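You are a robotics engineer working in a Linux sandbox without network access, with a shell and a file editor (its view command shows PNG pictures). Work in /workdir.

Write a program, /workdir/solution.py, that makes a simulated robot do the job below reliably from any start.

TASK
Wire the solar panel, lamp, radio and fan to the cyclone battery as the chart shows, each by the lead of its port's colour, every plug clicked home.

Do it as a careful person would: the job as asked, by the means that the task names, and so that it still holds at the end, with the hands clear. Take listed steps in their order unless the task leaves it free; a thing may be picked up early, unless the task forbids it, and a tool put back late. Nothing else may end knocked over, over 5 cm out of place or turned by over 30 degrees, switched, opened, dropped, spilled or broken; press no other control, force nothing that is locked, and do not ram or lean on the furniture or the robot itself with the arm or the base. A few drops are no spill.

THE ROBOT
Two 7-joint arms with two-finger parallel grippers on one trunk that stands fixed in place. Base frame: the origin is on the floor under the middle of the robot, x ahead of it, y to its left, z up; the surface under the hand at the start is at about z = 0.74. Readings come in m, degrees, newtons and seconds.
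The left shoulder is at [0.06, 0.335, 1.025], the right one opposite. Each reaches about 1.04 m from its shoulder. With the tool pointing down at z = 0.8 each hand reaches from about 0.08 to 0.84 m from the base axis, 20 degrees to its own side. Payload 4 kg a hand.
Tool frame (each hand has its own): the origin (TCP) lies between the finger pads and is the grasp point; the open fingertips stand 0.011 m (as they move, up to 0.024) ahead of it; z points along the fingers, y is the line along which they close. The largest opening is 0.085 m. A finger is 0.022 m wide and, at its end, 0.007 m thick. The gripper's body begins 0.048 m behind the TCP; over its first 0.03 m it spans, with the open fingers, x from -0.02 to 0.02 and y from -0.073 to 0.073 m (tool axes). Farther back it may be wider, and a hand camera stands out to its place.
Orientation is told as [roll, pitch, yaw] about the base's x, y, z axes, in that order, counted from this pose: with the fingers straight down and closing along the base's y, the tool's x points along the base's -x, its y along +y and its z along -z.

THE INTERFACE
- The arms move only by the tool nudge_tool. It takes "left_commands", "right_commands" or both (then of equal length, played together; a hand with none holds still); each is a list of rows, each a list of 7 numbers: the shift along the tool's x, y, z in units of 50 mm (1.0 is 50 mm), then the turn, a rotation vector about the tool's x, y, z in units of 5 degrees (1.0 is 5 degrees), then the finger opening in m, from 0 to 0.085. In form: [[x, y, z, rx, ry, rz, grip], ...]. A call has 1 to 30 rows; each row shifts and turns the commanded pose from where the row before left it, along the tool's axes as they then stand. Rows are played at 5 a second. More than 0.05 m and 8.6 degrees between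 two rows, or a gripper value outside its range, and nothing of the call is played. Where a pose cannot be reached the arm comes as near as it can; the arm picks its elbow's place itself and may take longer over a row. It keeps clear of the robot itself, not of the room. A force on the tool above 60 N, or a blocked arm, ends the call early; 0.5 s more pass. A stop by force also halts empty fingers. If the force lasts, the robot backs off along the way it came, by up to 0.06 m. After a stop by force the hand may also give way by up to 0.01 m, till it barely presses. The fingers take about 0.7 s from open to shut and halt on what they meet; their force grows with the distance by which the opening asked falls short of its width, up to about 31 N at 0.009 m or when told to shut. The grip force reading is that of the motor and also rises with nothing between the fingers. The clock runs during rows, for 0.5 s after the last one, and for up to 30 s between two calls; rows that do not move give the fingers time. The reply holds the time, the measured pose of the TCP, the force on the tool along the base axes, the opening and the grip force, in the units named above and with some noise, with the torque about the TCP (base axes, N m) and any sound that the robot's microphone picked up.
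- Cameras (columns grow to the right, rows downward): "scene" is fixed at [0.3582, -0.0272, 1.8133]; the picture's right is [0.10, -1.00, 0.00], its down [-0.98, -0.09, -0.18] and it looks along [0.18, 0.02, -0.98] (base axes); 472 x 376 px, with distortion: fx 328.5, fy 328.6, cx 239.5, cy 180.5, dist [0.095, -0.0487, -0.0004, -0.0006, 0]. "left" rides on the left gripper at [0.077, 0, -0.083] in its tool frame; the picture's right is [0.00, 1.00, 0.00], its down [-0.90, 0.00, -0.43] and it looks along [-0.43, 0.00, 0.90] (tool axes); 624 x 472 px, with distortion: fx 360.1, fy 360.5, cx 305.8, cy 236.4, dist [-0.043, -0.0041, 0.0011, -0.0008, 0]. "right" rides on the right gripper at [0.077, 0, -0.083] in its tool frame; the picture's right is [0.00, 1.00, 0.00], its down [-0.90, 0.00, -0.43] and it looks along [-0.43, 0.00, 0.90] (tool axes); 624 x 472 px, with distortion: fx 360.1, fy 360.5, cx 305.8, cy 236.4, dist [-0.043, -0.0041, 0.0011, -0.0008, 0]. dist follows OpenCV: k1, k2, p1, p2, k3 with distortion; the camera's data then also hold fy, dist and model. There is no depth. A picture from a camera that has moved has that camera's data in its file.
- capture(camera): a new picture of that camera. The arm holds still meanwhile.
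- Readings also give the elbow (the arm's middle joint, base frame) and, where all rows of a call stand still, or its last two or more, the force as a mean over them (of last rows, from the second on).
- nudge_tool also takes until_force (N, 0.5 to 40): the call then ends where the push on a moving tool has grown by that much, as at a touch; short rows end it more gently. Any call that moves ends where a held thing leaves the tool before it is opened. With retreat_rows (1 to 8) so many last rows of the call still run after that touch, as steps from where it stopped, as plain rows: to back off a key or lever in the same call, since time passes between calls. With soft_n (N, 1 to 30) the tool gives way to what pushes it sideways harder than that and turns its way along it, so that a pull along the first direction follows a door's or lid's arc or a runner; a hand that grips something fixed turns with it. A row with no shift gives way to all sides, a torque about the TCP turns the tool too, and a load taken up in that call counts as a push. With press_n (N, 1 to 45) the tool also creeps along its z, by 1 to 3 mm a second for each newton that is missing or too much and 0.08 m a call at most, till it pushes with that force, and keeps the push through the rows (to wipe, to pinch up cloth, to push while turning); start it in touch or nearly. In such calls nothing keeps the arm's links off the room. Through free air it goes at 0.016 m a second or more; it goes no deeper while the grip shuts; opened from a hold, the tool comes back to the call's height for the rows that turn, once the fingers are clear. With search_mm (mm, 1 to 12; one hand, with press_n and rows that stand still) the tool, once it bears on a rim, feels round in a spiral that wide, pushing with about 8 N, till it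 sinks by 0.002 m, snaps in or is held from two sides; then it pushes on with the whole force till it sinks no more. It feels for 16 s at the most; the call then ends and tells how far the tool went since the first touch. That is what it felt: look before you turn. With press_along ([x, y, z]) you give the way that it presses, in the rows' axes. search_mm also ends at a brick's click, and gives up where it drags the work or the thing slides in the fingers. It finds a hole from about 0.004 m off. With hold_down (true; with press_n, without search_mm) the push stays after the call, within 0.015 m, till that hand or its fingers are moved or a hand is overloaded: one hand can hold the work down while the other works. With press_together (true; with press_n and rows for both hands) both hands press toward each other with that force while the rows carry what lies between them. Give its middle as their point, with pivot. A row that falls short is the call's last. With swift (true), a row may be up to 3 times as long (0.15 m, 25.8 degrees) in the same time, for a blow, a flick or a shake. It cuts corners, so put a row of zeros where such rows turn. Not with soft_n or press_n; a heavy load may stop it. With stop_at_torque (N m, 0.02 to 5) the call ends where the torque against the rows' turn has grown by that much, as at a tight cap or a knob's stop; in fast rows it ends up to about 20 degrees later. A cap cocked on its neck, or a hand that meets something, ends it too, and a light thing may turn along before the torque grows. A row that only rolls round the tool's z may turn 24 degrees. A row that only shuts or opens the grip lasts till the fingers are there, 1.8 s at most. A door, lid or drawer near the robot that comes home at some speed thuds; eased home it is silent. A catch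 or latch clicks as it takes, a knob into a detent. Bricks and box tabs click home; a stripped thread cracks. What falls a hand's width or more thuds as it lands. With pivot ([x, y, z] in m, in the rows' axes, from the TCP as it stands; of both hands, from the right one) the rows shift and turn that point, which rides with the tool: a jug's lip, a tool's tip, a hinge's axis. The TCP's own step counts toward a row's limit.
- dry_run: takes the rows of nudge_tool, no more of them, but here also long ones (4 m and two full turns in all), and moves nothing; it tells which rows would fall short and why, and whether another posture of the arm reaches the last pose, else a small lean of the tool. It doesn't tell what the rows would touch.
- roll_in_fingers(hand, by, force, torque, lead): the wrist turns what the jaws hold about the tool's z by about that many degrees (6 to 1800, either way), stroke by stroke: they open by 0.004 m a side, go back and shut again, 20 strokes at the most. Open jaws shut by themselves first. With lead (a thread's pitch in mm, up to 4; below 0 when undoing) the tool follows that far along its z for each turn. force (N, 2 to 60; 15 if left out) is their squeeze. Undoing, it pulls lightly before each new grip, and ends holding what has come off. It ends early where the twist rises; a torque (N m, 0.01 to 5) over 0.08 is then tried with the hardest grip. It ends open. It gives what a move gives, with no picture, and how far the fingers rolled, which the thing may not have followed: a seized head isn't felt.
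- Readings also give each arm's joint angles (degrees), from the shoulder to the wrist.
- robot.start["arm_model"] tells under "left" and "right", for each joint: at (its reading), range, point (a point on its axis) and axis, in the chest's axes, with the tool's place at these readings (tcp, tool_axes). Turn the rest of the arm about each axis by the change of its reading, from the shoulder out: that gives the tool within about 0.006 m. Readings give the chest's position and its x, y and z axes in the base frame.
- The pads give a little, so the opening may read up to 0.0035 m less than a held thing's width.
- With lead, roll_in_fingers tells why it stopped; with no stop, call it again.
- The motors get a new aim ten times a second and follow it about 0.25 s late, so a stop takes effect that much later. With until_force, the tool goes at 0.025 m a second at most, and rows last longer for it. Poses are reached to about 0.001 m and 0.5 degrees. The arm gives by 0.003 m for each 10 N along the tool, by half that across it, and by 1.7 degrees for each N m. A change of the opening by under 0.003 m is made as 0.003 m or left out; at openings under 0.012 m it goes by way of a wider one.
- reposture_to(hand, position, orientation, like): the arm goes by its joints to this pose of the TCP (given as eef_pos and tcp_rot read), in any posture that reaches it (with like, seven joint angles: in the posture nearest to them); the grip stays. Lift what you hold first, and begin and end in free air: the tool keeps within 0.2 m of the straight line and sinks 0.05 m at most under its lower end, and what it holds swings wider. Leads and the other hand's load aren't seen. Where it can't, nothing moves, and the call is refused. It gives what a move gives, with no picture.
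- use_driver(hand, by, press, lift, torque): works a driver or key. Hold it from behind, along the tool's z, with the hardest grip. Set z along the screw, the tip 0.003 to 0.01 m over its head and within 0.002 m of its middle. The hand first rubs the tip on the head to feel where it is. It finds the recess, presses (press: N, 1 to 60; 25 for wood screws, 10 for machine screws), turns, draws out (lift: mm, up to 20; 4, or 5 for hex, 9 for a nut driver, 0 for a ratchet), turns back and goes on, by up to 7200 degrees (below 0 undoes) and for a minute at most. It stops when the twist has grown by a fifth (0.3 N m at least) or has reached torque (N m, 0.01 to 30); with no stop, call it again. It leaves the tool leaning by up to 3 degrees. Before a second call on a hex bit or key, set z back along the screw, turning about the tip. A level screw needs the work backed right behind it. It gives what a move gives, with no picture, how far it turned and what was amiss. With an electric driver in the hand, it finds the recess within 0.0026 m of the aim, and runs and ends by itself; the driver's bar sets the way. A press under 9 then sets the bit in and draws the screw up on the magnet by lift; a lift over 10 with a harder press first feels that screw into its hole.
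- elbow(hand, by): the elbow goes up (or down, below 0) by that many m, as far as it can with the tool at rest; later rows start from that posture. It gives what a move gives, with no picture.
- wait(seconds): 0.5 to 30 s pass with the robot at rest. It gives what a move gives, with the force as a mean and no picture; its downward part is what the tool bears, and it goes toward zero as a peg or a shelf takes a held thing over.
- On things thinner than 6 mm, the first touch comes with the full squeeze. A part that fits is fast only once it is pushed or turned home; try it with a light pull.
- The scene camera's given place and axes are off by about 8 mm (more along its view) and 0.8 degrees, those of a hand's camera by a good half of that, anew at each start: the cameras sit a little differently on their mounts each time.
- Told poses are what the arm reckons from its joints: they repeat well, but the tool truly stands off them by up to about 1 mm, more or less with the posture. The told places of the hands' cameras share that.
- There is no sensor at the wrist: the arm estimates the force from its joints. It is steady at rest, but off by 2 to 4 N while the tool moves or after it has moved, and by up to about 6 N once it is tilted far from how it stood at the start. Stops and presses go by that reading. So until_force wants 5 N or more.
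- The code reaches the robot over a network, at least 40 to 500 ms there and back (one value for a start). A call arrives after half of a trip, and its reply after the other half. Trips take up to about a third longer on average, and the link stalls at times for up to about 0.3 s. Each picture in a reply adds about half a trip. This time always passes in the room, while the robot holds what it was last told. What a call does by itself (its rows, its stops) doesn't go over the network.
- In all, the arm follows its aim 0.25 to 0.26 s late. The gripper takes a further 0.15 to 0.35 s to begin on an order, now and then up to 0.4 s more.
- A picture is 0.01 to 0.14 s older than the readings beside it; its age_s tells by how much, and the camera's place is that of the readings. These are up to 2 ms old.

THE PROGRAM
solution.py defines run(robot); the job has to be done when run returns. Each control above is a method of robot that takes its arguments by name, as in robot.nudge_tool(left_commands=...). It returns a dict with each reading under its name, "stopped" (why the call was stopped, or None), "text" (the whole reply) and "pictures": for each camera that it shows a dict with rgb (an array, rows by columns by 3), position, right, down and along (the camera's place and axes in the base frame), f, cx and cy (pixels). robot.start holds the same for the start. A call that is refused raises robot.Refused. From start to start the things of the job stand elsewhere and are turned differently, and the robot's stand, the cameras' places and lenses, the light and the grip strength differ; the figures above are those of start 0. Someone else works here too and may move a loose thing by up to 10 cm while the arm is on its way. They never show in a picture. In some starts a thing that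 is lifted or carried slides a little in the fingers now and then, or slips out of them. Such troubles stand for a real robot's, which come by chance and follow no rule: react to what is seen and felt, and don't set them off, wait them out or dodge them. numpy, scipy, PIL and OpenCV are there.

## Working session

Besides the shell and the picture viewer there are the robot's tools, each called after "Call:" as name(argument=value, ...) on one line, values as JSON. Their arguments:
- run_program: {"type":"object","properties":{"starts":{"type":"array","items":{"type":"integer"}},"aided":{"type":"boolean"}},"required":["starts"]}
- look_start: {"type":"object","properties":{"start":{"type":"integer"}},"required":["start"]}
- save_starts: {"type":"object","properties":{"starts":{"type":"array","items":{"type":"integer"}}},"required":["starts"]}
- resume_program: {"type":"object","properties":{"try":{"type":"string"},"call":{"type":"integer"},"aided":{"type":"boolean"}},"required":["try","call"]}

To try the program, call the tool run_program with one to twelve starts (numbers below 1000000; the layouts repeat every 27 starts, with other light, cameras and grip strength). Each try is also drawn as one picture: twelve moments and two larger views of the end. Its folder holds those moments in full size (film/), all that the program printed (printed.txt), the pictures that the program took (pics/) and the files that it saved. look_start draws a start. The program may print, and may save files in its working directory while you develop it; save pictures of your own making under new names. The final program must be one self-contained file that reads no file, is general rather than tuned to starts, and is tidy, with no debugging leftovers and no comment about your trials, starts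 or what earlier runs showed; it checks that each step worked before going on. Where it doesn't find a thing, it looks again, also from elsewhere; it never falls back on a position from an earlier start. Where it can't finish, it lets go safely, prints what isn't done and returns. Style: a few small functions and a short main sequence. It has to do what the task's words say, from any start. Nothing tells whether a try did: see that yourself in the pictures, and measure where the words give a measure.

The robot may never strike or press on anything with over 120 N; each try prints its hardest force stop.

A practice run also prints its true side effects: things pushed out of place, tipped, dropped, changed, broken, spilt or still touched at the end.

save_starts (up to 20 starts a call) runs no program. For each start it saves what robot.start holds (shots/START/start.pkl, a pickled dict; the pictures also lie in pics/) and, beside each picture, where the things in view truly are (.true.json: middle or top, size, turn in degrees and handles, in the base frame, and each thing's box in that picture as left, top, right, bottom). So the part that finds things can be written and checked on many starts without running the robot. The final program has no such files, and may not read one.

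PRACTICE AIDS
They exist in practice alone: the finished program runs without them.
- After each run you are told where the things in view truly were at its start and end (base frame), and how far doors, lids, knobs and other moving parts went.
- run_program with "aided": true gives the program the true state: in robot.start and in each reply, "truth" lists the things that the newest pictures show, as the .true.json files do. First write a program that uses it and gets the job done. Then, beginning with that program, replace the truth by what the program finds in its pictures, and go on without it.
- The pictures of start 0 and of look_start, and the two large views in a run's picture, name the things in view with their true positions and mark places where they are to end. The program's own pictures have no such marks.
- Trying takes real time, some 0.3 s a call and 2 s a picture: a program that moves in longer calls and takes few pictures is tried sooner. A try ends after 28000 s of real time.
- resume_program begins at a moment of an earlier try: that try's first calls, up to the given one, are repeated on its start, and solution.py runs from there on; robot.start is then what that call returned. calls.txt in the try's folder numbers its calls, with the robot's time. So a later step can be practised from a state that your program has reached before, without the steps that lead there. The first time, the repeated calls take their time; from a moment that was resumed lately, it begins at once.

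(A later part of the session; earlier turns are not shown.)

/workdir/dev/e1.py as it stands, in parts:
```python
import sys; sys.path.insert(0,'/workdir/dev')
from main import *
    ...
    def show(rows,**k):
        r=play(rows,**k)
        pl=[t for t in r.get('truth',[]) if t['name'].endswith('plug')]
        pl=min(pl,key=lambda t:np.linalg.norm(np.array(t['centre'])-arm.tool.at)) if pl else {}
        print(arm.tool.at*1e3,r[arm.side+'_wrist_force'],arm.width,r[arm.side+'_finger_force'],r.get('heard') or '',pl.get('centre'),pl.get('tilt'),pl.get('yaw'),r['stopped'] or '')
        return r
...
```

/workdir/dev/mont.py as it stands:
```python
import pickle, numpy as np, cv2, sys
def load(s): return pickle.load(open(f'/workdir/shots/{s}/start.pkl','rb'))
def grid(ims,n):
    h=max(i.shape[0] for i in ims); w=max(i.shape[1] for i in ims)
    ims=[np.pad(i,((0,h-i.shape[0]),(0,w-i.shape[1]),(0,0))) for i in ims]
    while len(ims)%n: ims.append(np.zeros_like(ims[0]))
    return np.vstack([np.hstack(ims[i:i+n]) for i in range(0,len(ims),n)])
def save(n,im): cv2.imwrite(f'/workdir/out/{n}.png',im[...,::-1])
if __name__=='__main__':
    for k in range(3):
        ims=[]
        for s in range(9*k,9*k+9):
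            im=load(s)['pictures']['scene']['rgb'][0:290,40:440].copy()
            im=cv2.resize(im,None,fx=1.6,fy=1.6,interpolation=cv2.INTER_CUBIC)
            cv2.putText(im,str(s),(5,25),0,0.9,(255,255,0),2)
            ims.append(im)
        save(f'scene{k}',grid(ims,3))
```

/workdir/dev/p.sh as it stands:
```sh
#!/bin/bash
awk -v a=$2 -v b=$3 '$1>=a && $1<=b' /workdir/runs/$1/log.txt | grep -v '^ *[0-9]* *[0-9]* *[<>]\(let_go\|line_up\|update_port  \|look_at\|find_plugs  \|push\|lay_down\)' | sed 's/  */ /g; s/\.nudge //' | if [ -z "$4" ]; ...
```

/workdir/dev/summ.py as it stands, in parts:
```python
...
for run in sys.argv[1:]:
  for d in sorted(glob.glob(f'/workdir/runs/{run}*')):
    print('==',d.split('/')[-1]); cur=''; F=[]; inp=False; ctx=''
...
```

```bash
cd /workdir; cat > dev/show.py <<'E'
"""show.py RUN n1 n2 [RUN2 n..]: montage of runs' pictures (upright), by call number (the first capture at or after it)."""
import sys,glob,cv2,json,numpy as np
sys.path.insert(0,'/workdir/dev')
from mont import grid
def folder(run): return sorted(glob.glob(f'/workdir/runs/{run}')+glob.glob(f'/workdir/runs/{run}*'),key=len)[0]
def index(run):
    d=folder(run); calls=[int(l.split()[0]) for l in open(d+'/calls.txt') if 'capture' in l]
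    pics=sorted((p for p in glob.glob(d+'/pics/*.png') if not p.split('/')[-1].startswith('000')),key=lambda p:int(p.split('/')[-1].split('_')[0]))
    return dict(zip(calls[-len(pics):],pics))
def nearest(run,n): return min(k for k in index(run) if k>=int(n))
def path(run,n): return index(run)[nearest(run,n)]
def picture(run,n):
    p=path(run,n); j=json.load(open(p[:-4]+'.json')); j['rgb']=cv2.imread(p)[...,::-1].copy(); return j
if __name__=='__main__':
    ims=[]
    for n in sys.argv[1:]:
        if '_' in n: run=n; continue
        im=cv2.imread(path(run,n))[::-1,::-1].copy(); cv2.putText(im,f'{run} {nearest(run,n)}',(5,22),0,0.7,(0,255,255),2); ims.append(im)
    cv2.imwrite('/workdir/out/show.png',grid(ims,min(len(ims),3 if len(ims)>4 else 2)))
E
dev/p.sh 015_start25 82 112 | grep -v "^[0-9]* [0-9]* [<>]" | cut -c1-140; dev/p.sh 015_start18 155 170 | grep "fit\|pic\|until" | cut -c1-150;  dev/p.sh 015_start14 86 95 | grep "pic\|update" | cut -c1-150; python dev/show.py 015_start25 85 94 015_start18 158 163 015_start14 90 015_start2 164
```

```text
 82 128 l [407.9 388.3 853. ] [0.3, -10.2, -0.1] F [2.0, 1.1, 0.5] w 0.0852 
 83 130 l [365.6 95. 947.3] [0.2, 0.3, 0.1] F [0.4, 0.8, -1.9] w 0.0852 
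 84 131 l [365.4 95.1 945.7] [-0.3, -0.2, 0.1] F [0.3, 0.9, -2.4] w 0.0852 
 85 131 .pic 085_left
 85 131 ~fit <[438.6 66.9 746.5] -1.5> pitch 0.0 score 1.00 moved [-0.4 -0.8 -0. ] | err [ 0.7 -1.6 -0.5] yaw 1 tilt 90
 85 131 <find_plugs (<[438.6 66.9 746.5] -1.5>)
 85 131 <find_plug (<[438.6 66.9 746.5] -1.5> ) <redB [501.8 75. 782. ] -0.7>
 85 131 >choose_grasp <[438.6 66.9 746.5] -1.5> <redB [501.8 75. 782. ] -0.7>
 85 131 <choose_grasp (left 20) <redB [501.8 75. 782. ] -0.7>
 85 131 >pick left <[438.6 66.9 746.5] -1.5> red 20
 86 134 l [398.8 67.7 814.4] [0.1, -19.7, -1.7] F [0.8, -1.6, -1.4] w 0.0204 
 87 134 .pic 087_left
 87 134 ~fit <[438.3 66.6 746.5] -1.7> pitch -0.0 score 0.93 moved [-0.3 -0.3 0. ] | err [ 0.3 -1.9 -0.5] yaw 0 tilt 90
 88 135 l [408.5 68.1 786.7] [0.2, -20.2, -1.7] F [1.2, -2.7, -0.6] w 0.0204 
 89 137 l [412.5 67.2 777.7] [0.1, -20.2, -1.7] F [-0.1, -1.4, -2.0] w 0.0204 {'until_force': 8} STOP
 90 138 l [412.4 66.8 778.9] [-0.5, -20.3, -1.5] F [-0.7, -2.9, 1.8] w 0.0 
 90 138 <pick TROUBLE the fingers did not shut on the red plug alone
 91 140 l [412.4 67.6 777.3] [-0.5, -20.3, -1.5] F [-0.4, -3.0, -0.3] w 0.0248 
 92 142 l [395.3 68.1 824.5] [-0.1, -19.8, -1.7] F [-0.3, -0.2, 0.8] w 0.0248 
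 92 142 <plug_in TROUBLE the fingers did not shut on the red plug alone
 92 142 >plug_in <redB [501.8 75. 782. ] -0.7>
 92 142 >find_plug <redB [501.8 75. 782. ] -0.7>
 93 144 l [364.9 94.7 945.8] [0.0, -0.2, 0.0] F [2.2, -0.1, -1.6] w 0.0848 
 94 144 .pic 094_left
 94 144 ~fit <[438.1 63.6 746.5] -4.5> pitch 0.0 score 0.99 moved [-0.9 -2.2 0. ] | err [ 0.3 -2.1 0.5] yaw 0 tilt 90
 94 144 <find_plugs (<[438.1 63.6 746.5] -4.5>)
 94 144 <find_plug (<[438.1 63.6 746.5] -4.5> ) <redB [501.8 75. 782. ] -0.7>
 94 144 >choose_grasp <[438.1 63.6 746.5] -4.5> <redB [501.8 75. 782. ] -0.7>
 94 144 <choose_grasp (left 20) <redB [501.8 75. 782. ] -0.7>
 94 144 >pick left <[438.1 63.6 746.5] -4.5> red 20
 95 146 l [397.9 66.7 815.4] [-0.1, -20.1, -4.5] F [-0.5, -1.1, -2.0] w 0.0196 
 96 146 .pic 096_left
 96 146 ~fit <[437.7 63.6 746.5] -5.1> pitch 0.0 score 0.97 moved [-0.4 -0.1 0. ] | err [-0. -2.1 0.5] yaw -0 tilt 90
 97 148 l [408.8 66.7 785.8] [0.0, -20.0, -5.0] F [-0.1, -0.9, -1.4] w 0.0196 
 98 149 l [414.4 64.3 772.1] [-0.1, -19.9, -5.0] F [0.8, -0.7, 0.1] w 0.0196 {'until_force': 8} STOP
 99 151 l [414.4 64.3 772.1] [-0.1, -19.9, -5.0] F [1.1, -0.9, -0.2] w 0.0123 
 99 151 <pick <[-13.2 0. 32. ] -180.0>
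100 153 l [413.1 65. 872.7] [-0.1, -20.0, -5.0] F [2.2, -1.2, -2.0] w 0.0 STOP !! stopped in row 7 (left hand): the held thing left the tool
101 155 l [438.9 126. 872.9] [-0.1, -20.0, -0.5] F [-0.4, -2.4, 0.3] w 0.0 
102 155 .pic 102_left
103 157 l [439. 125.9 872.9] [-0.1, -20.0, -0.5] F [-0.3, -2.3, 0.2] w 0.0248 
104 158 l [422.5 126.2 919.8] [-0.1, -20.0, -0.5] F [1.7, -1.4, -1.1] w 0.0248 
105 160 l [407.6 126.3 919.6] [-0.1, -20.0, -0.5] F [0.9, -2.4, -2.1] w 0.0848 
106 162 l [365.6 94.7 946.5] [-0.1, 0.0, -0.3] F [2.2, -0.2, -0.1] w 0.0848 
107 163 l [364.5 95. 946.2] [-0.1, 0.0, 0.2] F [3.3, -0.2, 0.0] w 0.0848 
108 163 .pic 108_left
108 163 ~fit <[450.3 52. 746.5] -13.5> pitch 0.0 score 0.94 moved [-1.3 -0.6 0. ] | err [ 2. -0.9 -0.5] yaw 1 tilt 90
109 165 l [411.8 62.2 814. ] [0.4, -19.8, -13.7] F [0.7, -1.7, -2.2] w 0.0196 
110 165 .pic 110_left
110 165 ~fit <[448.8 52.1 746.5] -13.9> pitch 0.0 score 0.95 moved [-1.5 -0.3 0. ] | err [ 0.6 -1.2 -0.5] yaw 0 tilt 90
111 166 l [420.8 59.4 786.6] [-0.1, -19.9, -13.6] F [0.0, -1.2, -3.0] w 0.0196 
112 168 l [423.3 58.1 779.1] [-0.1, -19.9, -14.0] F [2.0, -1.9, -1.1] w 0.0196 {'until_force': 8} STOP
159 291 .pic 159_right
159 291 ~fit <[433.1 50.9 746.5] -15.5> pitch -0.0 score 0.99 moved [-0.3 -1.6 -0. ] | err [ 0.7 0.2 -0.5] yaw 0 tilt 90
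159 291 ~fit <[411.8 -75.2 746.5] -28.1> pitch -0.0 score 0.94 moved [-1.5 -1.5 -0. ] | err [ 0. 1.3 -0.5] yaw 1 tilt 90
159 291 >pick right <[411.8 -75.2 746.5] -28.1> yellow 20
162 294 .pic 162_right
162 294 ~fit <[411.9 -75.6 746.5] -28.8> pitch -0.1 score 0.88 moved [ 0.3 -0.3 -0. ] | err [ 0.3 1. -0.5] yaw 0 tilt 90
164 298 r [391.9 -63.8 769.8] [0.1, -20.1, -28.8] F [-0.8, 1.7, 7.2] w 0.0204 {'until_force': 8} 
165 300 <pick <[-13.1 0. 29.8] -180.0>
168 304 .pic 168_right
168 304 ~fit <[412.5 9.3 846.9] -0.5> pitch 0.3 score 0.27 moved [ 0.4 0.1 -0.1] | err [ 2.2 -0.9 -3.4] yaw -5 tilt 59
 86 136 .pic 086_left
 90 143 <pick <[-14.2 0. 30.1] -180.0>
 93 147 .pic 093_left
 93 147 <update_port False <redB [446.8 76.6 782. ] -0.0>
```

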